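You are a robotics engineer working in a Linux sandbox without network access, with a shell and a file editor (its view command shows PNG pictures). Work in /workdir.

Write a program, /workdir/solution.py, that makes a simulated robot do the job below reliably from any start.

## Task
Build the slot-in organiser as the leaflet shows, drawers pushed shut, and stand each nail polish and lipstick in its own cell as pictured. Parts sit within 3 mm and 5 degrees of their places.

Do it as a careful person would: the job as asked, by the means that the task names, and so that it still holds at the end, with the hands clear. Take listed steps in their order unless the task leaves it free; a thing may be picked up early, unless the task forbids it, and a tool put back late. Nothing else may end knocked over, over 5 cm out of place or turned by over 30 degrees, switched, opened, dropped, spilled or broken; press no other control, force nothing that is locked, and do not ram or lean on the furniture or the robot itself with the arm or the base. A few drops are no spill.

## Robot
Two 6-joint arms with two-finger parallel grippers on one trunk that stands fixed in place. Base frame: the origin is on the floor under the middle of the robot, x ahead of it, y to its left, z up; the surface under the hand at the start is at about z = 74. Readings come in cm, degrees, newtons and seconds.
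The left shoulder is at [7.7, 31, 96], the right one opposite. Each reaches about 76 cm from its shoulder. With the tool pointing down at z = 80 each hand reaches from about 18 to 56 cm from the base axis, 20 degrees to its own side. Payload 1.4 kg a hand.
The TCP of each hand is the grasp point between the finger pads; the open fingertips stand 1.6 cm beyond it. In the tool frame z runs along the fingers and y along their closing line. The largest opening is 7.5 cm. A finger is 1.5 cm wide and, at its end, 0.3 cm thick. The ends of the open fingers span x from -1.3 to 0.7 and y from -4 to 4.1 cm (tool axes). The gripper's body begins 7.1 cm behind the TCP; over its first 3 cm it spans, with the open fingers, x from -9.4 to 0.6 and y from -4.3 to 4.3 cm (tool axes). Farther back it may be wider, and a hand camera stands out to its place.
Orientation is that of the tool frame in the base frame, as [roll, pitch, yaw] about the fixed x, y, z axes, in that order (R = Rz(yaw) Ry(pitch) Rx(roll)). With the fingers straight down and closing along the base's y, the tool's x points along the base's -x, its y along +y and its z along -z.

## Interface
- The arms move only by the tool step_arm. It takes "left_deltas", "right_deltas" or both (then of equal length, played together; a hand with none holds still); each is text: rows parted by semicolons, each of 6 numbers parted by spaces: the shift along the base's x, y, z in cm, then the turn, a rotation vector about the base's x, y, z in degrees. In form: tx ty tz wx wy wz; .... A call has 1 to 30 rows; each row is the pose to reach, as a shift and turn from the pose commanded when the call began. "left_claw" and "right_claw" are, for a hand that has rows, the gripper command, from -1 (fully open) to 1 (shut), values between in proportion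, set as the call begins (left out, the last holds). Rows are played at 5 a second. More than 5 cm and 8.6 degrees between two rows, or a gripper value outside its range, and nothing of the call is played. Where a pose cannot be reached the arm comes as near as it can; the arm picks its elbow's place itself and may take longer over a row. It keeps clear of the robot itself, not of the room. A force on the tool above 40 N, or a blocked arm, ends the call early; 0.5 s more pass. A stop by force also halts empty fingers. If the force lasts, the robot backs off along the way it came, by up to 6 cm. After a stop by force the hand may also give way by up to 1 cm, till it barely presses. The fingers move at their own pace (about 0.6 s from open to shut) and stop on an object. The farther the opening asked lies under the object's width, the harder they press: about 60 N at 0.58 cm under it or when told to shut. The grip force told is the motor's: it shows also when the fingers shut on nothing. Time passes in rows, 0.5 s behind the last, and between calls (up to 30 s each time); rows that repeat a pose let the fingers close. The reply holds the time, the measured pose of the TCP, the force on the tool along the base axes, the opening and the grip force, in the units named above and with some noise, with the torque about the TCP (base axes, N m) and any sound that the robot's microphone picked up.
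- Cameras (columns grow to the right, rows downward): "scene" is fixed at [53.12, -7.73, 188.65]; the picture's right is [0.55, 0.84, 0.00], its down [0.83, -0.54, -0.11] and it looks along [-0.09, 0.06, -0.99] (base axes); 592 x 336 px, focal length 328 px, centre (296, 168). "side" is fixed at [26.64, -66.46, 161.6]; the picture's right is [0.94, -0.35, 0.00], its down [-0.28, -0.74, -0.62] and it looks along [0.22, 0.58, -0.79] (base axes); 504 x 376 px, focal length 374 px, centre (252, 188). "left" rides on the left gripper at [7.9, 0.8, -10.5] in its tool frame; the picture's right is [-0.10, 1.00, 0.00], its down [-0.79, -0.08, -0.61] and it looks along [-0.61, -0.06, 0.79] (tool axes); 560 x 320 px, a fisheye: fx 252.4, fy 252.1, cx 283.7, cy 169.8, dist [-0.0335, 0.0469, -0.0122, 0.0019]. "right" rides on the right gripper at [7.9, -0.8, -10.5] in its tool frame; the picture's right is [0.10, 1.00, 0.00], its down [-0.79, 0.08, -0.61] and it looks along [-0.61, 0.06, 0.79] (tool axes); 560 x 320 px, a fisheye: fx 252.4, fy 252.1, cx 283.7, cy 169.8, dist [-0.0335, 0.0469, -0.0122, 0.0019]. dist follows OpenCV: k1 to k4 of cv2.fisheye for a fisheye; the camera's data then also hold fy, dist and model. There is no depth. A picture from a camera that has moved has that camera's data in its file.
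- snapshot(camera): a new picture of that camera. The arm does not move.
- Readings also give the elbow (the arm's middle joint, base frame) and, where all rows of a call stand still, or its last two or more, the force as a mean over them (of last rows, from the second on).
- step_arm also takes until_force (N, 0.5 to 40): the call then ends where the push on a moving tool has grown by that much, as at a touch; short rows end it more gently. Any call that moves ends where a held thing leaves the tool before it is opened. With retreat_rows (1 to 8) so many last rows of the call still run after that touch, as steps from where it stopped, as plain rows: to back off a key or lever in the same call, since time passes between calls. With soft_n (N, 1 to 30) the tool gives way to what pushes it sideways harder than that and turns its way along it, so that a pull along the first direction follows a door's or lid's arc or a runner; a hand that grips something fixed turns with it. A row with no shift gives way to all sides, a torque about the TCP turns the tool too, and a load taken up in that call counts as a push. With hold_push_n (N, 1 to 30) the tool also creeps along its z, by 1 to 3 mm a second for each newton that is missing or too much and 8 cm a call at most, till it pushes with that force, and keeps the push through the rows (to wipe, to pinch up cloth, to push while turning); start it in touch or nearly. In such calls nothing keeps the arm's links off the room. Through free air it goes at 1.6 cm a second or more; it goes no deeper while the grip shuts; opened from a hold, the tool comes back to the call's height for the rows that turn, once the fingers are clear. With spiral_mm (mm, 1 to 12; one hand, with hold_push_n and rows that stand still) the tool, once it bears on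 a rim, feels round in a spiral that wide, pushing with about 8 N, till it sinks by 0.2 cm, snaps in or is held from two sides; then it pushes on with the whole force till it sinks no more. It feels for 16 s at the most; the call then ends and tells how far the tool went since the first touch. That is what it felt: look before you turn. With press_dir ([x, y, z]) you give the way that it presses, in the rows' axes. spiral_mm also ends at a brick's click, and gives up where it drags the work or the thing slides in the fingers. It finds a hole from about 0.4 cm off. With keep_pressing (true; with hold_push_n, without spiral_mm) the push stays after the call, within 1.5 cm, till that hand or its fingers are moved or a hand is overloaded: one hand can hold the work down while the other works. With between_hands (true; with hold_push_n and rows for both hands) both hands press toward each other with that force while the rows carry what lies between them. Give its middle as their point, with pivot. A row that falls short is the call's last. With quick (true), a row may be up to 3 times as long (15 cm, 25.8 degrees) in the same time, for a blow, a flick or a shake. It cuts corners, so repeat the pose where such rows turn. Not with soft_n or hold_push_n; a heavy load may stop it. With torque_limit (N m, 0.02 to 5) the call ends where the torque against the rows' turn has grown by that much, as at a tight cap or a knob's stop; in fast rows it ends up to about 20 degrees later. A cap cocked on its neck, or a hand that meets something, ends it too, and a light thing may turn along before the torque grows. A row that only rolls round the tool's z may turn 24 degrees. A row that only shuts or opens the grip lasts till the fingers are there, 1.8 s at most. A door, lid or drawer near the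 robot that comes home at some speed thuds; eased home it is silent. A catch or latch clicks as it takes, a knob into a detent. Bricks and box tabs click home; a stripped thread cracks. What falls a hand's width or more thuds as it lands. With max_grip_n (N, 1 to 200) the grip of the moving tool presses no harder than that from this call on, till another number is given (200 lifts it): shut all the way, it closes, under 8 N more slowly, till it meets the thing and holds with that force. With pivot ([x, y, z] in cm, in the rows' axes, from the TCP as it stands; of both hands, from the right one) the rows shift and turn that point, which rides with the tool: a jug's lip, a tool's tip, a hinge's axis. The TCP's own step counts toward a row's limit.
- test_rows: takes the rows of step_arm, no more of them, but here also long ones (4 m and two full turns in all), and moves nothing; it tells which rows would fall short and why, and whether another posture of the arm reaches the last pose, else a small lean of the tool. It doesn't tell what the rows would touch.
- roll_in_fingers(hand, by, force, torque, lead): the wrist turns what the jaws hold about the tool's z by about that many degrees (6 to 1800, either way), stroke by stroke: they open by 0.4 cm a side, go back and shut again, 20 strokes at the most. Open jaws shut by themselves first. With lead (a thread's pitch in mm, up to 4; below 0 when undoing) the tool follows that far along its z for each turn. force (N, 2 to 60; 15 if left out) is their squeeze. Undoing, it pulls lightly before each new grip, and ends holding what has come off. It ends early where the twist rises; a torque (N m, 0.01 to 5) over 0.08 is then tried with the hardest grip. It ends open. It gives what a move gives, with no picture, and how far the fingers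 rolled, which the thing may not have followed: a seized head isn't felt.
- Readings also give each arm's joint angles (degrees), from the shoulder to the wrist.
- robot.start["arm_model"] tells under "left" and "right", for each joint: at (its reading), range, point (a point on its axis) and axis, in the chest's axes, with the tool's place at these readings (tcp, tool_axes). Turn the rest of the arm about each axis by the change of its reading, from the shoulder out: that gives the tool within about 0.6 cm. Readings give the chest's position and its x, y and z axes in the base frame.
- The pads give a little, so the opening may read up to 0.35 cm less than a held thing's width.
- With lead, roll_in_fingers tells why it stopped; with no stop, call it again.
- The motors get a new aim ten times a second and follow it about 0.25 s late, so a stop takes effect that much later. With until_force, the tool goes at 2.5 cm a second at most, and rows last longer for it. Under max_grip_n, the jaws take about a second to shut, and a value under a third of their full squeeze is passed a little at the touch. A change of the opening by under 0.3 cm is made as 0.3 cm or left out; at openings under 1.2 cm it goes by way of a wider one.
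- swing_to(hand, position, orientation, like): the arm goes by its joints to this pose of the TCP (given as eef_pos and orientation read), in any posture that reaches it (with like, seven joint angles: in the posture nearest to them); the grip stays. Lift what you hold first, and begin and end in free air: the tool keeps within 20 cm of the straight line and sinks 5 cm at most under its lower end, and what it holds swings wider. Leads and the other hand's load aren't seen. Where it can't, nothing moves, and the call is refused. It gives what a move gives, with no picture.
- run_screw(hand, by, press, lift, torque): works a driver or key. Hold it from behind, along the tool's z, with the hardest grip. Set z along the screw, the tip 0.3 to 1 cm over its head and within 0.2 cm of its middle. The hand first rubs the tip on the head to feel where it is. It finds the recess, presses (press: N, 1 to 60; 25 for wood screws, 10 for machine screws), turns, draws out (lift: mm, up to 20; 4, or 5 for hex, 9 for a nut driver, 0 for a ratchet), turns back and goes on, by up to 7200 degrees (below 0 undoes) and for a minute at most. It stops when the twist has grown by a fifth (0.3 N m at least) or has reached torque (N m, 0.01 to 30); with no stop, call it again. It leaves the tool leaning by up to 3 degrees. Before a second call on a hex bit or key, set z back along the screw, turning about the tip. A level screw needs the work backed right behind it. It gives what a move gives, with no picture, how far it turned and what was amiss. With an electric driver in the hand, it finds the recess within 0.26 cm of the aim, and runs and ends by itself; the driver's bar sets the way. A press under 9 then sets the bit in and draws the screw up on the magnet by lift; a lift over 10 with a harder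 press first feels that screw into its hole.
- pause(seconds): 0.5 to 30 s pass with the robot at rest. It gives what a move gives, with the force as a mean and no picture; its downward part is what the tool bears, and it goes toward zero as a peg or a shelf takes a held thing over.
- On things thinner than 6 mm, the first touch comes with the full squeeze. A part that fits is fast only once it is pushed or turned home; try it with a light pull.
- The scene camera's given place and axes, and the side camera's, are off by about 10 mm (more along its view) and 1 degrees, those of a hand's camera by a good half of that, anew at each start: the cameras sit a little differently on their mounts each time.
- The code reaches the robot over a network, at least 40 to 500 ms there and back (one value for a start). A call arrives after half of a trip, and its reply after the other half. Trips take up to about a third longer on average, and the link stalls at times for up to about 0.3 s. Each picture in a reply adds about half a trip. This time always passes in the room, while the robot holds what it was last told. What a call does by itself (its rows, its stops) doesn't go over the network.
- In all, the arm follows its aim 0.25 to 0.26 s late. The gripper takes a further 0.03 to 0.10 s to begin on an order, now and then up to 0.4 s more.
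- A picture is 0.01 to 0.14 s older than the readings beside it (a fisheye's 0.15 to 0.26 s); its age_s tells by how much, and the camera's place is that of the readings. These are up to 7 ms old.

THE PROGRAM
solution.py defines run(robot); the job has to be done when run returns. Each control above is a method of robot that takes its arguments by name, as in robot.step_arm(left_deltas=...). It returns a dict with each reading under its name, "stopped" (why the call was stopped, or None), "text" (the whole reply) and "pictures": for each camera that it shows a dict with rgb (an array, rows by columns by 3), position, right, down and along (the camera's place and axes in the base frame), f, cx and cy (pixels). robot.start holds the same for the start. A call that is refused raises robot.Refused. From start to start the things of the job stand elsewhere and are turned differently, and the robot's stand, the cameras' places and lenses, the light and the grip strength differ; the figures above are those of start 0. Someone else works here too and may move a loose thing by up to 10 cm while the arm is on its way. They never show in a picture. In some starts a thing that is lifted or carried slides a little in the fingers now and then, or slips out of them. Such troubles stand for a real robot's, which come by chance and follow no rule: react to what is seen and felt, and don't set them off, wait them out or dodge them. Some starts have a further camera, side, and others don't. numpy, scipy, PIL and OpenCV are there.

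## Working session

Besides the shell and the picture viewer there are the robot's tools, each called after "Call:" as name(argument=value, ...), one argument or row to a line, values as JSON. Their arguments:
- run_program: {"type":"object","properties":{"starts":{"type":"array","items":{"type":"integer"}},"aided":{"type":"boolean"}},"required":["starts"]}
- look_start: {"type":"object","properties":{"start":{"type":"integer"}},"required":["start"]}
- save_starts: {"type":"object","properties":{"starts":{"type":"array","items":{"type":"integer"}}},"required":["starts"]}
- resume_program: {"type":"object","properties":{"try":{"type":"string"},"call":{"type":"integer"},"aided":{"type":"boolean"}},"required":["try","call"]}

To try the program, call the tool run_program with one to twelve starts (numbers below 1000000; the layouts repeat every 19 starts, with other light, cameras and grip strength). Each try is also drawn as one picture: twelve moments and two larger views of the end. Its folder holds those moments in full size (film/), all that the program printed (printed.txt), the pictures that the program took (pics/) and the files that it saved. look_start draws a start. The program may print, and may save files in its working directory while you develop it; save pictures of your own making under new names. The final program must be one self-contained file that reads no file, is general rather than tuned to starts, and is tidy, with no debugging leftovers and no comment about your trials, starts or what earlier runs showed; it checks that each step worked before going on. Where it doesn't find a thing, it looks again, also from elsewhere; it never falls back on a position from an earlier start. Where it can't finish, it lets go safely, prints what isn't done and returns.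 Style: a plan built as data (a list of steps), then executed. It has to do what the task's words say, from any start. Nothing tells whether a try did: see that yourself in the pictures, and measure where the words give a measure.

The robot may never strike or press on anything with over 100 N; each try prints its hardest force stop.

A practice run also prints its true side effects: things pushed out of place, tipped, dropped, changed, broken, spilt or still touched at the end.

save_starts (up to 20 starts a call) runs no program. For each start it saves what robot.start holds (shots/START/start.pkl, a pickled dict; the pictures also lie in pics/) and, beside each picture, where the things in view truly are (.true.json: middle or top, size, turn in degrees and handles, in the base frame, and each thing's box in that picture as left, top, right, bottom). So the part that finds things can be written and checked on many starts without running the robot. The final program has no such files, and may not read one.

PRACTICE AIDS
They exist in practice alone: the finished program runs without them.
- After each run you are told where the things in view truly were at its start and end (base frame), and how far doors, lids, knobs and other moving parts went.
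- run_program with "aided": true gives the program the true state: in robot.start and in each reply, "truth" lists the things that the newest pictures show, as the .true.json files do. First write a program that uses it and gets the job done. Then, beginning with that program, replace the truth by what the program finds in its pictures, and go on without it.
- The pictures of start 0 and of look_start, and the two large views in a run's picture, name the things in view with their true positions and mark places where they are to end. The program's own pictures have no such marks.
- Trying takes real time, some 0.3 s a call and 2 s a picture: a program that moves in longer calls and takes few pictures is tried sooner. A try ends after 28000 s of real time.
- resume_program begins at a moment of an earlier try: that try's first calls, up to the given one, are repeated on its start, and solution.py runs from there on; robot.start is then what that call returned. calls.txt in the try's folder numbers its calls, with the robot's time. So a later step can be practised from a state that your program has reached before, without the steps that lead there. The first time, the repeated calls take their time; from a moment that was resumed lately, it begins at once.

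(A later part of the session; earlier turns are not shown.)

```bash
cd /workdir && cat src/35_gripper.py src/40_fit.py src/50_arm.py
```

```text
class Convex:
    """A convex lump that hides what lies behind it."""

    def __init__(self, points, margin=0.0):
        self.points = np.array(points)
        planes = np.unique(ConvexHull(points).equations.round(5), axis=0)
        self.normals, self.limits = planes[:, :3], margin - planes[:, 3]

    def hides(self, eye, points):
        slope, room = (points - eye) @ self.normals.T, self.limits - self.normals @ eye
        share = room / np.where(np.abs(slope) < 1e-9, 1e-9, slope)
        enter = np.where(slope < 0, share, -np.inf).max(1)
        leave = np.where(slope >= 0, share, np.inf).min(1)
        return (enter < leave) & (enter < 1) & (leave > 0)


# A finger in the tool's axes, y measured from its inner face: (x from, x to, thickness, z) from the tip back,
# and the line that its outline takes for the hand's own camera.
FINGER = [(-0.7, 0.62, 0.28, 1.55), (-2.95, 0.66, 0.75, -1.23), (-6.3, 0.68, 2.5, -5.3), (-7.8, 0.68, 2.6, -7.1)]
FINGER_OUTLINE = [(-4.71, 0.18, -3.4), (-0.84, 0, 1.34), (0.57, 0, 1.54), (0.63, 0.27, 1.53), (0.66, 0.75, -1.23),
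                  (0.68, 2.1, -4.5)]
TIP, OPEN = 1.55, 7.5


class Fingers:
    """The outline of both fingers at one opening."""

    def __init__(self, opening):
        pieces = []
        for side in (-1, 1):
            line = (np.array(FINGER_OUTLINE) + (0, opening / 2, 0)) * (1, side, 1)
            for a, b, way in zip(line, line[1:], (1, 1, 0, -1, -1)):
                shares = np.linspace(0.1, 0.9, int(np.linalg.norm(b - a) / 0.15)) if way else (0.4, 0.6)
                inward = (0, way * side, 0) if way else -UP
                pieces += [np.r_[a + share * (b - a), unit(b - a), inward] for share in shares]
        self.points, self.runs, self.inward = np.split(np.array(pieces), 3, axis=1)
        self.material = "dark"

    def outline(self, eye):
        return self.points, self.runs, -self.inward, self.inward, np.full(len(self.points), OUTER)


class Gripper:
    """A gripper at one opening, as far as it hides things."""

    def __init__(self, opening, margin=0.12):
        self.lumps = []
        for side in (-1, 1):
            rings = [[(x, side * (opening / 2 + y), z) for x in (x0, x1) for y in (0, thick)]
                     for x0, x1, thick, z in FINGER]
            self.lumps += [Convex(rings[0] + rings[1], margin), Convex(sum(rings[1:], []), margin)]
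        self.lumps.append(Convex(corners(box(-9.4, 0.7, -4.6, 4.6, -16, -6.0)), margin))

    def hides(self, eye, points):
        return np.any([lump.hides(eye, points) for lump in self.lumps], 0)
# ----------------------------------------------------------------------------------------------
# Fitting shapes to the edges in pictures
# ----------------------------------------------------------------------------------------------


# Hue, its leeway and the least saturation of each paint.
PAINTS = {"red": (359, 7, 0.52), "orange": (21, 7, 0.56), "yellow": (51, 9, 0.5), "green": (106, 18, 0.33),
          "teal": (177, 14, 0.36), "blue": (226, 8, 0.4), "purple": (285, 18, 0.27), "pink": (343, 7, 0.3)}


def ramp(value, low, high):
    return np.clip((value - low) / (high - low), 0, 1)


def likeness(material, rgb):
    """How much each colour looks like the material, from 0 to 1."""
    r, g, b = rgb[..., 0], rgb[..., 1], rgb[..., 2]
    top, low = rgb.max(-1) + 1, rgb.min(-1) + 1
    if material == "wood":
        return ramp((r - b) / top, 0.17, 0.3) * ramp((g - b) / (np.abs(r - b) + 1), 0.25, 0.38) * ramp(r, 40, 70)
    if material == "white":
        return ramp(low / top, 0.66, 0.8) * ramp(top, 65, 105) * ramp(r / (g + 1), 0.93, 0.97)
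    if material == "rose":
        return ramp((r - g) / top, 0.06, 0.14) * ramp((g - b) / (np.abs(r - b) + 1), 0.45, 0.3) * ramp(r, 60, 90)
    if material == "table":
        green = ramp((g - r) / top, 0.02, 0.05) * ramp(np.abs(g - b) / top, 0.09, 0.05)
        return green * ramp(low / top, 0.7, 0.8) * ramp(top, 65, 85) * ramp(top, 225, 200)
    if material == "dark":
        return ramp(top, 125, 85) * ramp(top - low, 45, 25)
    hue, leeway, saturation = PAINTS[material]
    off = np.abs(wrap(np.degrees(np.arctan2(math.sqrt(3) * (g - b), 2 * r - g - b)) - hue))
    return ramp(1 - low / top, saturation - 0.14, saturation) * ramp(off, 1.8 * leeway, leeway) * ramp(top, 25, 45)


# The colour mix that is higher on a part than beside it.
CONTRAST = {"wood": (1, 0.15, -1), "rose": (1, -0.6, 0), "dark": (-0.4, -0.4, -0.4)}


class Node:
    """A pose that a fit may change."""

    def __init__(self, T):
        self.T = np.array(T, float)


class Body:
    """A shape or a picture that rides on a node."""

    def __init__(self, what, node, at=None):
        self.what, self.node, self.at = what, node, np.eye(4) if at is None else at

    @property
    def T(self):
        return self.node.T @ self.at


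class Edges:
    """The visible edge pieces of one body in one view, and how well the picture fits beside each."""

    FINE = 0.5

    def __init__(self, view, body, screens):
        self.view, self.body = view, body
        picture, to_camera = view.what, inv(view.T) @ body.T
        p, t, out, inward, kind = body.what.outline(inv(to_camera)[:3, 3])
        P = apply(to_camera, p)
        pixels = picture.project(P)
        keep = picture.inside(pixels, 5) & (P[:, 2] > 1)
        world = apply(body.T, p + 0.02 * out)
        for screen in screens:
            if keep.any():
                back = inv(screen.T)
                keep[keep] = ~screen.what.hides(apply(back, view.T[:3, 3]), apply(back, world[keep]))
        p, t, inward, kind, P, pixels = (a[keep] for a in (p, t, inward, kind, P, pixels))
        slope = np.stack([(picture.project(P + d) - pixels) / 1e-3 for d in 1e-3 * np.eye(3)], -1)
        run = np.einsum("nij,nj->ni", slope, t @ to_camera[:3, :3].T)
        normal = unit(run[:, ::-1] * (1, -1))
        normal *= np.where(np.einsum("ni,nij,nj->n", normal, slope, inward @ to_camera[:3, :3].T) > 0, -1, 1)[:, None]
        weight = np.minimum(1, np.linalg.norm(run, axis=1) / 16) * self._clear(p, t, pixels, normal)
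        keep = np.diff(np.floor(np.cumsum(np.minimum(1, 2 * weight))), prepend=0) > 0
        self.p, self.kind, self.pixels, self.normal = p[keep], kind[keep, None], pixels[keep], normal[keep]
        self.weight = np.maximum(weight[keep], 0.5)
        self.slope = np.einsum("ni,nij->nj", self.normal, slope[keep])

    @staticmethod
    def _clear(p, t, pixels, normal):
        """Low for pieces that another edge runs close beside."""
        clear = np.ones(len(p))
        if len(p) > 1:
            i, j = cKDTree(pixels).query_pairs(5.0, output_type="ndarray").T
            gap = np.abs(((pixels[j] - pixels[i]) * normal[i]).sum(1))
            other = np.linalg.norm(np.cross(p[j] - p[i], t[i]), axis=1) > 0.15
            beside = other & (np.abs((normal[i] * normal[j]).sum(1)) > 0.9)
            for k in (i, j):
                np.minimum.at(clear, k[beside], 0.15 + 0.85 * ramp(gap[beside], 2.0, 3.5))
        return clear

    def search(self, radius):
        """Scores every place along each piece's normal."""
        picture, material = self.view.what, self.body.what.material
        self.places = np.arange(-radius - 3, radius + 3.01, self.FINE)
        line = self.pixels[:, None] + self.places[:, None] * self.normal[:, None]
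        side = 1.3 * self.normal[:, None, ::-1] * (1, -1)
        colours = sum(picture.colours(line + k * side) for k in (-1, 0, 1)) / 3
        change = ndimage.gaussian_filter1d(colours, 0.6 / self.FINE, axis=1, order=1, mode="nearest") / self.FINE
        self.strength = np.linalg.norm(change, axis=-1) / math.sqrt(3)
        own = likeness(material, colours)
        if (self.kind == CAP).any():
            own = np.where(self.kind == CAP, likeness("dark", colours), own)
        own = np.roll(own, round(2 / self.FINE), axis=1)
        outer = 0.2 - (change @ CONTRAST[material]) / (self.strength + 1) if material in CONTRAST else 1
        falls = np.where(self.kind == CREASE, -change.mean(-1) / (self.strength + 1), outer)
        gate = (0.1 + 0.9 * own) * (0.05 + 0.95 * ramp(falls, 0.0, 0.3)) * picture.inside(line)
        crest = self.strength / (ndimage.maximum_filter1d(self.strength, round(3 / self.FINE) + 1, axis=1) + 1e-6)
        self.score = gate * crest**4 * self.strength**2 / (self.strength**2 + 20)

    def nearest(self, width):
        """For each piece the best edge near it: its distance in pixels and its score."""
        s = self.strength
        peak = (s[:, 1:-1] >= s[:, :-2]) & (s[:, 1:-1] > s[:, 2:])
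        nearness = 1 / (1 + (self.places[1:-1] / width) ** 2)
        k = np.argmax(peak * self.score[:, 1:-1] * nearness, axis=1) + 1
        rows = np.arange(len(k))
        a, b, c = s[rows, k - 1], s[rows, k], s[rows, k + 1]
        between = np.clip(0.5 * (a - c) / np.minimum(a - 2 * b + c, -1e-6), -1, 1)
        return self.places[k] + between * self.FINE, self.score[rows, k] * peak[rows, k - 1]

    def jacobian(self, slots):
        """How far each piece moves along its normal for steps of the free nodes."""
        J = np.zeros((len(self.p), 6 * len(slots)))
        world, pull = apply(self.body.T, self.p), self.slope @ self.view.T[:3, :3].T
        for node, sign in ((self.body.node, 1), (self.view.node, -1)):
            if node in slots:
                local, along = apply(inv(node.T), world), pull @ node.T[:3, :3]
                J[:, slots[node]] += sign * np.c_[along, np.cross(local, along) * RAD]
        return J


class Fit:
    """Finds the poses of free nodes from the edges of bodies in views and from ties between nodes."""

    def __init__(self):
        self.slots, self.ties, self.sights, self.edges = {}, [], [], []
        self.random = np.random.default_rng(0)

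    def tie(self, node, to, at, spread, pivot=None):
        """Frees a node: it lies near `at` on the node `to` (None for the room). The spread is six deviations or
        a covariance, in the node's axes moved by `pivot`."""
        self.slots.setdefault(node, slice(6 * len(self.slots), 6 * len(self.slots) + 6))
        root = np.diag(spread) if np.ndim(spread) == 1 else np.linalg.cholesky(spread)
        self.ties.append((node, to, at, np.linalg.inv(root), np.eye(4) if pivot is None else pivot))

    def see(self, view, bodies, screens=()):
        hiding = [b for b in list(bodies) + list(screens) if hasattr(b.what, "hides")]
        self.sights += [(view, body, hiding) for body in bodies]

    def _prior(self):
        A, r = np.zeros((6 * len(self.ties), 6 * len(self.slots))), np.zeros(6 * len(self.ties))
        for index, (node, to, at, stiffness, pivot) in enumerate(self.ties):
            rows, home = slice(6 * index, 6 * index + 6), (at if to is None else to.T @ at) @ pivot
            r[rows] = -stiffness @ offset(home, node.T @ pivot)
            A[rows, self.slots[node]] = stiffness @ adjoint(inv(pivot))
            if to in self.slots:
                A[rows, self.slots[to]] -= stiffness @ adjoint(inv(home) @ to.T)
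        return A.T @ A, A.T @ r

    def _move(self, x):
        for node, slot in self.slots.items():
            node.T = node.T @ step(x[slot])

    def _look(self, radius):
        self.edges = [e for e in (Edges(*sight) for sight in self.sights) if len(e.p)]
        for e in self.edges:
            e.search(radius)
        return bool(self.edges)

    def sweep(self, radius=24, tries=1200):
        """Tries many poses within the ties and moves to the one that lays most pieces on edges."""
        if not self._look(radius):
            return self
        H, g = self._prior()
        J = np.vstack([e.jacobian(self.slots) for e in self.edges])
        score = np.vstack([e.score * e.weight[:, None] for e in self.edges])
        some = np.linspace(0, len(J) - 1, min(len(J), 220)).astype(int)
        J, score = J[some], score[some] * 100 / len(some)
        root, home = np.linalg.cholesky(np.linalg.inv(H)), np.linalg.solve(H, g)
        reach, axes = np.linalg.svd(J @ root, full_matrices=False)[1:]
        root = root @ axes[reach > 0.3 * math.sqrt(len(J))].T
        if not root.shape[1]:
            return self
        moves, rest = J @ root / Edges.FINE, J @ home / Edges.FINE + (score.shape[1] - 1) / 2
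        rows = np.arange(len(J))
        crowd = self.random.normal(size=(2 * tries, root.shape[1]))
        crowd[0] = np.linalg.lstsq(J @ root, -J @ home, rcond=None)[0]
        shape = np.linalg.cholesky(np.linalg.inv(moves.T @ moves * Edges.FINE**2 / len(J) + np.eye(root.shape[1]) * 4))
        for blur in (4.0, 3.0, 2.2, 1.6, 1.2, 0.9, 0.7):
            bell = np.exp(-0.5 * (np.arange(-24, 25) * Edges.FINE / blur) ** 2)
            wide = ndimage.grey_dilation(np.log(score + 1e-3), structure=np.log(bell + 1e-9)[None], mode="nearest")
            wide = np.exp(wide)
            wide[:, [0, -1]] = 0
            at = np.clip(np.rint(crowd @ moves.T + rest).astype(int), 0, wide.shape[1] - 1)
            merit = wide[rows, at].sum(1) - 0.4 * (crowd**2).sum(1)
            best = crowd[np.argsort(-merit)[:tries // 30]]
            jitter = self.random.normal(size=(tries, root.shape[1])) @ shape.T
            crowd = np.vstack([best, np.repeat(best, 30, 0) + jitter * blur * self.random.uniform(0.1, 0.7, (tries, 1))])
        self._move(home + root @ best[0])
        return self

    def refine(self, widths=(2.0, 1.2, 0.8, 0.6)):
        """Draws the pieces onto the edges next to them."""
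        for width in widths:
            H, g = self._prior()
            self.covariance = np.linalg.inv(H)
            if not self._look(max(3, round(2.5 * width))):
                break
            J = np.vstack([e.jacobian(self.slots) for e in self.edges])
            d, score = np.hstack([e.nearest(width) for e in self.edges])
            weight, x = score * np.concatenate([e.weight for e in self.edges]), np.zeros(len(g))
            for _ in range(6):
                w = weight / (1 + ((d - J @ x) / width) ** 2) ** 2
                self.covariance = np.linalg.inv(H + J.T @ (J * w[:, None]))
                x = self.covariance @ (g + J.T @ (w * d))
            self._move(x)
        return self

    def support(self, body=None, view=None):
        """The share of a body's visible pieces that lie on an edge, and their number."""
        hits = count = 0.0
        for e in self.edges:
            if body in (None, e.body) and view in (None, e.view):
                d, score = e.nearest(0.8)
                hits += (e.weight * ramp(score, 0.1, 0.4) * ramp(np.abs(d), 1.4, 0.7)).sum()
                count += e.weight.sum()
        return hits / max(count, 1e-6), count

    def doubt(self, node):
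        """The covariance that is left in a node's pose, in its own axes."""
        return self.covariance[self.slots[node], self.slots[node]]




# ----------------------------------------------------------------------------------------------
# The arms
# ----------------------------------------------------------------------------------------------

DOWN = turn(y=180)
LIMITS = np.array([[-148, 173], [-88, 118], [22, 175], [-88, 88], [2, 178], [-118, 118]], float)
UPPER_ARM, FOREARM, ELBOW_SET = 26.4, math.hypot(24.5, 6), math.degrees(math.atan2(6, 24.5))
WRIST = np.array([-4.4, 0, -16.63])
STIFFNESS = np.array([80, 80, 80, 10, 10, 10]) * RAD  # N m for a degree that a joint trails its command
FRICTION = np.array([0.12, 0.33, 0.12, 0.18, 0.2, 0.22])  # degrees that a joint trails as it moves
REST = np.array([-40.0, -15.0, 105.0, 80.0, 90.0, 0.0])


@functools.lru_cache
def hand_balls(opening):
    """Balls (x, y, z, radius) that fill the fingers, the gripper and its camera, in the tool's axes."""
    x0, x1, thick, z = np.array(FINGER)[::-1].T
    balls = []
    for at in (1.4, 0.9, 0.4, -0.3, -1.1, -2.1, -3.3, -4.7, -6.2):
        radius, low, high = np.interp(at, z, thick) / 2, np.interp(at, z, x0), np.interp(at, z, x1)
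        across = np.linspace(low + radius, high - radius, max(3, round((high - low) / (2.2 * radius + 0.3))))
        balls += [(x, side * (opening / 2 + radius), at, radius) for x in across for side in (-1, 1)]
    balls += [(x, y, -8.6, 1.7) for x in (-7.9, -5.6, -3.2, -0.9) for y in (-3.2, -1.1, 1.1, 3.2)]
    balls += [(-4.4, y, -12, 3.6) for y in (-1.5, 1.5)] + [(2, 0, -12.5, 2.4), (5, 0, -13, 2.4), (8.5, 0, -11.5, 2.9)]
    return np.array(balls + [(*WRIST, 4.6)])


class Arm:
    """One arm: its kinematics, its readings, and how far the hand truly lies from them."""

    def __init__(self, name, start):
        self.name, self.side = name, 1 if name == "right" else -1
        self.foot = np.array([6.0, -30.0 * self.side, 96.0])
        self.take(start)
        self.aim, self.sent = self.read.copy(), self.read.copy()
        self.joints, self.drag = self.solve(self.read)[0], np.zeros(6)
        self.push, self.spot, self.trim = np.zeros(3), np.zeros(3), np.zeros(3)
        self.lens = Picture(start["pictures"][name])
        self.given_mount = inv(self.read) @ self.lens.T
        self.mount = self.given_mount.copy()
        self.error = np.zeros(6)
        self.doubt = np.diag([0.5, 0.5, 0.5, 2.2, 2.2, 2.2]) ** 2
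        self.seen_at = self.read.copy()
        self.holds = None

    def take(self, reply):
        """Takes over the readings of a reply."""
        angles = reply[self.name + "_orientation"]
        self.read = pose(reply[self.name + "_eef_pos"], Rotation.from_euler("xyz", angles, degrees=True).as_matrix())
        self.opening = reply[self.name + "_grip_width"]
        self.squeeze = reply[self.name + "_gripper_force"]
        self.force = np.array(reply[self.name + "_wrist_force"], float)

    def solve(self, T):
        """Joint angles for one pose or many, and the slack to the limits of reach (about cm; below 0 if beyond)."""
        R = T[..., :3, :3]
        W = T[..., :3, 3] + R @ WRIST - self.foot
        phi = np.arctan2(W[..., 1], W[..., 0])
        c, s = np.cos(phi), np.sin(phi)
        out, across = c[..., None] * R[..., 0, :] + s[..., None] * R[..., 1, :], c[..., None] * R[..., 1, :]
        across = across - s[..., None] * R[..., 0, :]
        pitch = np.arctan2(-out[..., 2], -R[..., 2, 2])
        swing, roll = np.arcsin(np.clip(across[..., 2], -1, 1)), np.arctan2(-across[..., 0], across[..., 1])
        r, z = np.hypot(W[..., 0], W[..., 1]) - 2 + 7.4 * np.sin(pitch), W[..., 2] + 7.4 * np.cos(pitch)
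        a, b, far = UPPER_ARM, FOREARM, np.hypot(r, z)
        shoulder = np.arctan2(r, z) - np.arccos(np.clip((a * a + far * far - b * b) / (2 * a * far), -1, 1))
        elbow = np.arccos(np.clip((far * far - a * a - b * b) / (2 * a * b), -1, 1)) + ELBOW_SET * RAD
        q = np.stack([self.side * phi, shoulder, elbow, pitch - shoulder - elbow + math.pi,
                      math.pi / 2 - self.side * swing, -self.side * roll], -1) / RAD
        room = np.minimum(q - LIMITS[:, 0] + (0, 0, 90, 0, 0, 0), LIMITS[:, 1] - q).min(-1)
        return q, np.minimum(a + b - far, room / 5)

    def slack(self, T):
        return self.solve(np.asarray(T))[1]

    def links(self, q):
        """The tool's pose for joint angles, and the places of shoulder, elbow, forearm's end and wrist."""
        plane, pitch = rot((0, 0, self.side * q[0])), q[1] + q[2] + q[3] - 180
        parts = [(0, (2, 0, 0)), (q[1], (0, 0, UPPER_ARM)), (q[1] + q[2] - 90, (24.5, 0, 6)), (pitch, (0, 0, -7.4))]
        points = self.foot + np.cumsum([plane @ rot((0, angle, 0)) @ part for angle, part in parts], 0)
        R = plane @ rot((0, pitch, 0)) @ rot((self.side * (90 - q[4]), 0, 0)) @ rot((0, 0, -self.side * q[5]))
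        R = R @ DOWN[:3, :3]
        return pose(points[3] - R @ WRIST, R), points

    def jacobian(self, q):
        """The shift (cm) and turn (degrees) of the tool for a degree of each joint, in the room's axes."""
        T, points = self.links(q)
        plane = rot((0, 0, self.side * q[0]))
        swing = plane @ rot((0, q[1] + q[2] + q[3] - 180, 0))[:, 0]
        axes = np.array([self.side * UP, *[plane[:, 1]] * 3, -self.side * swing, self.side * T[:3, 2]])
        levers = T[:3, 3] - np.array([self.foot, *points, points[3]])
        return np.vstack([np.cross(axes, levers).T * RAD, axes.T])

    def command(self, read, push, spot):
        """The pose to ask for so that the soft joints get to a reading against their friction, bear what the hand
        holds and push with a force (room axes) at a spot (tool axes)."""
        q = np.clip(self.solve(read)[0], *LIMITS.T)
        self.drag, self.joints = np.clip(self.drag + (q - self.joints) / 0.15, -1, 1), q
        forces = [(push, spot)]
        if self.holds:
            forces.append((self.holds.weight * UP, apply(self.holds.at, self.holds.middle)))
        J = self.jacobian(q)
        torque = sum(force @ J[:3] / RAD + np.cross(read[:3, :3] @ at, force) @ J[3:] for force, at in forces) / 100
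        trimmed = self.solve(pose(self.trim) @ read)[0]
        return self.links(np.clip(trimmed + FRICTION * self.drag + torque / STIFFNESS, *LIMITS.T))[0]

    def balls(self, T, opening):
        """Balls round the hand and the links of the arm, in the room."""
        shoulder, elbow, end, _ = self.links(self.solve(T)[0])[1]
        links = np.vstack([np.linspace(shoulder, elbow, 5), np.linspace(elbow, end, 6)[1:]])
        return np.vstack([moved(T, hand_balls(round(opening, 1))), np.c_[links, np.full(len(links), 4.6)]])

    def laden(self, T):
        """Balls round the arm as it is now and what it holds, at another pose."""
        load = [moved(T @ self.holds.at, self.holds.balls)] if self.holds else []
        return np.vstack([self.balls(T, self.opening)] + load)

    def plane(self, T):
        """The turn of the plane that the arm works in at a pose."""
        W = apply(T, WRIST) - self.foot
        return rot((0, 0, math.atan2(W[1], W[0]) / RAD))

    def true(self, read):
        """The true pose for a reading."""
        plane = self.plane(read)
        return pose(read[:3, 3] + plane @ self.error[:3], rot(plane @ self.error[3:]) @ read[:3, :3])

    def reading(self, true):
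        """The readings at which the hand has one true pose or many."""
        read = np.array(true)
        for _ in range(2 if read.ndim == 2 else 1):
            W = read[..., :3, 3] + read[..., :3, :3] @ WRIST - self.foot
            phi = np.arctan2(W[..., 1], W[..., 0])
            c, s, zero = np.cos(phi), np.sin(phi), 0 * phi
            plane = np.stack([c, -s, zero, s, c, zero, zero, zero, zero + 1], -1).reshape(np.shape(phi) + (3, 3))
            read[..., :3, 3] = true[..., :3, 3] - plane @ self.error[:3]
            read[..., :3, :3] = plane @ rot(-self.error[3:]) @ np.swapaxes(plane, -1, -2) @ true[..., :3, :3]
        return read

    @property
    def T(self):
        return self.true(self.read)

    def spread(self):
        """The covariance of the true pose, in the tool's axes; it grows with the way since the last look."""
        far, angle = apart(self.seen_at, self.read)
        shifted, turned = min(0.5, 0.06 + 0.015 * far + 0.005 * angle), min(1.6, 0.2 + 0.025 * far + 0.012 * angle)
        grown = self.doubt + np.diag([shifted] * 3 + [turned] * 3) ** 2
        return rotated(grown, self.read[:3, :3].T @ self.plane(self.read))

    def learn(self, true, covariance):
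        """Takes over a true pose that was seen."""
        back = self.plane(self.read).T
        self.error = np.r_[back @ (true[:3, 3] - self.read[:3, 3]), back @ rotvec(true[:3, :3] @ self.read[:3, :3].T)]
        self.doubt, self.seen_at = rotated(covariance, back @ self.read[:3, :3]), self.read.copy()

    def outward(self, T, lean):
        """A pose leant about its TCP so that the fingers point away from the arm's foot."""
        way = unit((T[:3, 3] - self.foot) * (1, 1, 0))
        return about(T[:3, 3], lean * np.cross(way, UP)) @ T

    def within_reach(self, T):
        """A true pose, leant outward as little as it takes to reach it."""
        leant = np.array([self.outward(T, lean) for lean in range(0, 42, 2)])
        return leant[np.argmax(np.minimum(self.slack(self.reading(leant)), 1.2))]


def paced(start, poses, pace, turning):
    """One pose for each row along a list of poses: at most `pace` cm and `turning` degrees from row to row."""
    poses = [start] + list(poses)
    costs = [max(far / pace, angle / turning, 1e-6) for far, angle in map(apart, poses, poses[1:])]
    marks = np.r_[0, np.cumsum(costs)]
    count = max(1, math.ceil(marks[-1] - 1e-3))
    if count > 3:
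        speeds = np.r_[0.3, 0.7, np.ones(count - 2), 0.7, 0.3]
    else:
        speeds = np.ones(count)
    rows = []
    for mark in np.cumsum(speeds) / speeds.sum() * marks[-1]:
        k = min(np.searchsorted(marks, mark), len(costs))
        rows.append(blend(poses[k - 1], poses[k], min(1.0, (mark - marks[k - 1]) / costs[k - 1])))
    return rows
```

```bash
cd /workdir && cat src/60_world.py
```

```text
# ----------------------------------------------------------------------------------------------
# What is known of the room, and the robot's moves and looks in it
# ----------------------------------------------------------------------------------------------

TABLE = 74.0
DENSITY = {"wood": 0.65, "white": 1.15, "rose": 1.0}


class Failed(Exception):
    """A step that did not work out."""


class Thing:
    """A part: loose in the room, or riding at a pose on a hand or on the base."""

    def __init__(self, name, shape):
        self.name, self.shape = name, shape
        self.on, self.at, self.spread = None, None, np.zeros(6)
        self.pivot = np.eye(4)
        self.support = self.pieces = 0.0
        low, high = shape.hull
        self.middle = (low + high) / 2
        self.weight = DENSITY.get(shape.material, 0.8) * np.prod(np.diff(shape.boxes, axis=1), -1).sum() / 100
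        self.balls = np.vstack([self._filled(b) for b in ([shape.hull] if isinstance(shape, Solid) else shape.boxes)])

    @staticmethod
    def _filled(b):
        radius = min(0.75, (b[1] - b[0]).min() / 2)
        marks = [np.linspace(low + radius, high - radius, math.ceil((high - low - 2 * radius) / 1.6 - 1e-6) + 1)
                 for low, high in b.T]
        return np.array([(*point, radius) for point in itertools.product(*marks)])

    @property
    def T(self):
        return self.at if self.on is None else self.on.T @ self.at

    @property
    def centre(self):
        return apply(self.T, self.middle)

    def put(self, on, at, spread, pivot=None):
        self.on, self.at, self.spread = on, np.array(at), np.array(spread, float)
        self.pivot = np.eye(4) if pivot is None else pivot


def gaps_to_boxes(balls, T, boxes):
    """The distance from each ball to the boxes of something that stands at T."""
    points = apply(inv(T), balls[:, :3])[:, None]
    beyond = np.maximum(boxes[:, 0] - points, points - boxes[:, 1])
    distance = np.linalg.norm(np.maximum(beyond, 0), axis=-1) + np.minimum(beyond.max(-1), 0)
    return distance.min(1) - balls[:, 3]


def gaps_to_balls(a, b):
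    return (cdist(a[:, :3], b[:, :3]) - b[:, 3]).min(1) - a[:, 3]


class World:
    def __init__(self, robot):
        self.robot = robot
        self.left, self.right = self.arms = [Arm(name, robot.start) for name in ("left", "right")]
        self.things = {name: Thing(name, shape) for name, shape in SHAPES.items()}
        self.fixtures, self.top, self.tints, self.scene_shift = [], None, {}, np.zeros(3)
        self.site, self.rack_home, self.rack_near, self.kept_free = None, None, None, np.zeros((0, 4))

    def __getitem__(self, name):
        return self.things[name]

    def other(self, arm):
        return self.left if arm is self.right else self.right

    def known(self):
        return [thing for thing in self.things.values() if thing.at is not None]

    def trays(self):
        return [thing for thing in self.known() if thing.shape in (TRAY, RACK)]

    def small(self):
        """The bottles and drawers that stand about."""
        return [thing for thing in self.known() if thing.on is None and thing.name in POLISHES + LIPSTICKS + DRAWERS]

    def near(self, point, count=6, reach=22.0):
        """The things that stand next to a point."""
        things = [thing for thing in self.known() if not isinstance(thing.on, Arm)]
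        far = {thing: gaps_to_boxes(np.r_[point, 0][None], thing.T, thing.shape.hull[None])[0] for thing in things}
        return [thing for thing in sorted(things, key=far.get)[:count] if far[thing] < reach]

    def floor(self, point):
        """The height of what a thing stands on at a point."""
        on_tray = any((np.abs(apply(inv(tray.T), point)[:2]) < tray.shape.hull[1, :2]).all() for tray in self.trays())
        return TABLE + TRAY_FLOOR * on_tray

    def on_table(self, points):
        """How far points lie inside the table's edge."""
        return -(points[..., :2] @ self.top[:, :2].T + self.top[:, 2]).max(-1)

    def play(self, arm, readings, push=(0, 0, 0), spot=(0, 0, 0), rest=0, claw=None, nudges=()):
        """Takes a hand through readings, one for each row, while its push changes to the one given; nudges add
        to the push row by row."""
        shares = np.r_[np.minimum(1, np.arange(1, len(readings) + 1) / min(len(readings), 5)), np.ones(rest)][:, None]
        pushes, spots = arm.push + shares * (push - arm.push), arm.spot + shares * (spot - arm.spot)
        pushes[:len(nudges)] += np.reshape(nudges, (-1, 3))
        rows = list(map(arm.command, list(readings) + [readings[-1]] * rest, pushes, spots))
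        arm.push, arm.spot, arm.aim = np.array(push, float), np.array(spot, float), readings[-1]
        for first in range(0, len(rows), 30):
            self._send(arm, rows[first:first + 30], claw)

    def _send(self, arm, rows, claw):
        deltas = [np.r_[T[:3, 3] - arm.sent[:3, 3], rotvec(T[:3, :3] @ arm.sent[:3, :3].T)] for T in rows]
        arguments = {arm.name + "_deltas": ";".join(" ".join(f"{v:.4f}" for v in row) for row in deltas)}
        if claw is not None:
            arguments[arm.name + "_claw"] = claw
        reply = self.robot.step_arm(**arguments)
        for each in self.arms:
            each.take(reply)
        arm.sent = rows[-1]
        if reply["stopped"] or "as far as the arm can" in reply["text"]:
            arm.aim, arm.push, arm.trim = arm.read.copy(), np.zeros(3), np.zeros(3)
            arm.sent = arm.read.copy() if reply["stopped"] else arm.command(arm.read, arm.push, arm.spot)
            raise Failed(reply["stopped"] or f"the {arm.name} arm could not go on")

    def move(self, arm, poses, pace=1.0, turning=4.0, rest=2, **pushing):
        """Moves a hand through true poses, on straight lines."""
        self.play(arm, paced(arm.aim, [arm.reading(T) for T in poses], pace, turning), rest=rest, **pushing)

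    def glide(self, arm, poses, pace=1.0, turning=4.0):
        """Moves a hand through free air, and learns by how much it misses its aim."""
        self.move(arm, poses, pace, turning, rest=3)
        arm.trim = np.clip(arm.trim + 0.5 * (arm.aim[:3, 3] - arm.read[:3, 3]), -1, 1)

    def relax(self, arm):
        """Lets a hand stay where it has got to, without pushing."""
        self.play(arm, [blend(arm.aim, arm.read, share) for share in (0.5, 1)], rest=1)

    def grip(self, arm, opening):
        """Sets the fingers to an opening; at 0 they shut on what is between them."""
        if not opening or abs(opening - arm.opening) > 0.3:
            claw = float(np.clip(1 - 2 * opening / 7.55, -1, 1))
            self.play(arm, [arm.aim], arm.push, arm.spot, rest=1 if opening else 3, claw=claw)

    def picture(self, camera, balance=False):
        picture = Picture(self.robot.snapshot(camera=camera)["pictures"][camera])
        if balance:
            self.tints.setdefault(camera, []).extend(table_tint(picture))
        if self.tints.get(camera):
            picture.rgb /= np.median(self.tints[camera], 0)
        return picture

    def calibrate(self, arm, pictures):
        """Finds where a hand's camera sits, from the outline of its fingers at given openings."""
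        node, tool, fit = Node(arm.given_mount), Node(np.eye(4)), Fit()
        fit.tie(node, None, arm.given_mount, [0.55, 0.55, 0.55, 0.45, 0.45, 0.45])
        for picture, opening in pictures:
            fit.see(Body(picture, node), [Body(Fingers(opening), tool)])
        fit.sweep(40).sweep(10).refine()
        arm.mount = node.T
        return fit.support()[0] > 0.8

    def gaps(self, balls, but=()):
        """For each ball the distance (up to 5) to the table, the fixtures and the things that no hand holds."""
        least = np.minimum(balls[:, 2] - balls[:, 3] - TABLE, 5.0)
        for thing in self.known() + self.fixtures:
            if thing not in but and not isinstance(thing.on, Arm):
                T = thing.T
                close = gaps_to_boxes(balls, T, thing.shape.hull[None]) < least
                least[close] = np.minimum(least[close], gaps_to_boxes(balls[close], T, thing.shape.boxes))
        return least

    def room(self, poses, balls, but=()):
        """The least gap that balls riding on each of many poses leave to what stands about."""
        points = np.swapaxes(poses[:, :3, :3] @ balls[:, :3].T, 1, 2) + poses[:, None, :3, 3]
        every = np.c_[points.reshape(-1, 3), np.tile(balls[:, 3], len(poses))]
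        return self.gaps(every, but).reshape(len(poses), len(balls)).min(1)

    def look(self, arms, things, balance=False):
        """Takes a picture with each of these hands and fits the hands and these things to them."""
        return Sight(self, {arm: self.hand_picture(arm, balance) for arm in arms}, things).fit()

    def hand_picture(self, arm, balance=False):
        picture = self.picture(arm.name, balance)
        arm.read = picture.T @ inv(arm.given_mount)
        return picture


class Sight:
    """Pictures of the hands' cameras taken at one moment, and what they tell about hands and things."""

    def __init__(self, world, pictures, things):
        self.world, self.things = world, [thing for thing in things if thing.at is not None]
        self.nodes = {each: Node(each.T) for each in world.arms + world.known()}
        self.views = {arm: Body(picture, self.nodes[arm], arm.mount) for arm, picture in pictures.items()}
        self.bodies = {thing: Body(thing.shape, self.nodes[thing]) for thing in world.known()}
        near = [thing for thing in world.known() if thing not in self.things
                and any(np.linalg.norm(thing.centre - other.centre) < 22 for other in self.things)]
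        self.screens = [self.bodies[thing] for thing in near]
        self.screens += [Body(Gripper(arm.opening), self.nodes[arm]) for arm in world.arms]
        self.last, self.shown = None, {}

    def _see(self, fit, arms, things):
        rest = [self.bodies[thing] for thing in self.things if thing not in things]
        for arm in arms:
            fit.see(self.views[arm], [self.bodies[thing] for thing in things], rest + self.screens)
        return fit

    def _carry(self, parent):
        for thing in self.bodies:
            if thing.on is parent:
                self.nodes[thing].T = self.nodes[parent].T @ thing.at
                self._carry(thing)

    def _tie(self, fit, thing):
        fit.tie(self.nodes[thing], self.nodes.get(thing.on), thing.at, thing.spread, thing.pivot)

    def fit(self):
        """Sweeps for each hand, then for each uncertain thing, refines all together and takes the result over."""
        standing = [thing for thing in self.things if not isinstance(thing.on, Arm)]
        loose = min([thing.spread[:2].max() for thing in standing if thing.on is None], default=0.0)
        for arm in self.views:
            spread = arm.spread() + rotated(np.diag([loose, loose, 0, 0, 0, loose * 2]) ** 2, arm.read[:3, :3].T)
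            size = math.sqrt(np.diag(spread) @ [1, 1, 1, 0.1, 0.1, 0.1] / 3)
            if size > 0.1:
                fit = Fit()
                fit.tie(self.nodes[arm], None, arm.T, spread)
                self._see(fit, [arm], standing).sweep(min(45, round(8 + 30 * size)))
                self._carry(arm)
        for thing in self.things:
            size = thing.spread[:3].max() + 0.1 * thing.spread[3:].max()
            if size > 0.35 and (isinstance(thing.on, Arm) or len(self.things) > 1):
                fit = Fit()
                self._tie(fit, thing)
                self._see(fit, self.views, [thing]).sweep(min(30, round(6 + 20 * size)), 600)
                self._carry(thing)
        return self.settle()

    def settle(self):
        self.last = fit = Fit()
        for arm in self.views:
            fit.tie(self.nodes[arm], None, arm.T, arm.spread())
        for thing in self.things:
            self._tie(fit, thing)
        self._see(fit, self.views, self.things).refine()
        for thing in self.things:
            thing.support, thing.pieces = fit.support(self.bodies[thing])
        for thing in reversed(self.things):
            group = [each for each in self.things if each is thing or each.on is thing]
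            pieces = sum(each.pieces for each in group)
            self.shown[thing] = (sum(each.support * each.pieces for each in group) / max(pieces, 1e-6), pieces)
        return self

    def sure(self, thing, support=0.55, pieces=15):
        """Whether a thing, with what it carries, showed where it was fitted."""
        return self.shown[thing][0] > support and self.shown[thing][1] > pieces

    def adopt(self):
        """Takes over the hands, and the things that were well seen."""
        for arm, view in self.views.items():
            if any(support > 0.55 and pieces > 15 for support, pieces in
                   [self.last.support(self.bodies[thing], view) for thing in self.things if thing.on is not arm]):
                arm.learn(self.nodes[arm].T, self.last.doubt(self.nodes[arm]))
        for thing in filter(self.sure, self.things):
            node = self.nodes[thing]
            thing.at = node.T if thing.on is None else inv(self.nodes[thing.on].T) @ node.T
            if thing.on is None:
                left = np.sqrt(np.diag(self.last.doubt(node)))
                thing.spread = np.minimum(thing.spread, np.maximum(left, [0.1, 0.1, 0.03, 0.1, 0.1, 0.4]))
        return self
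```

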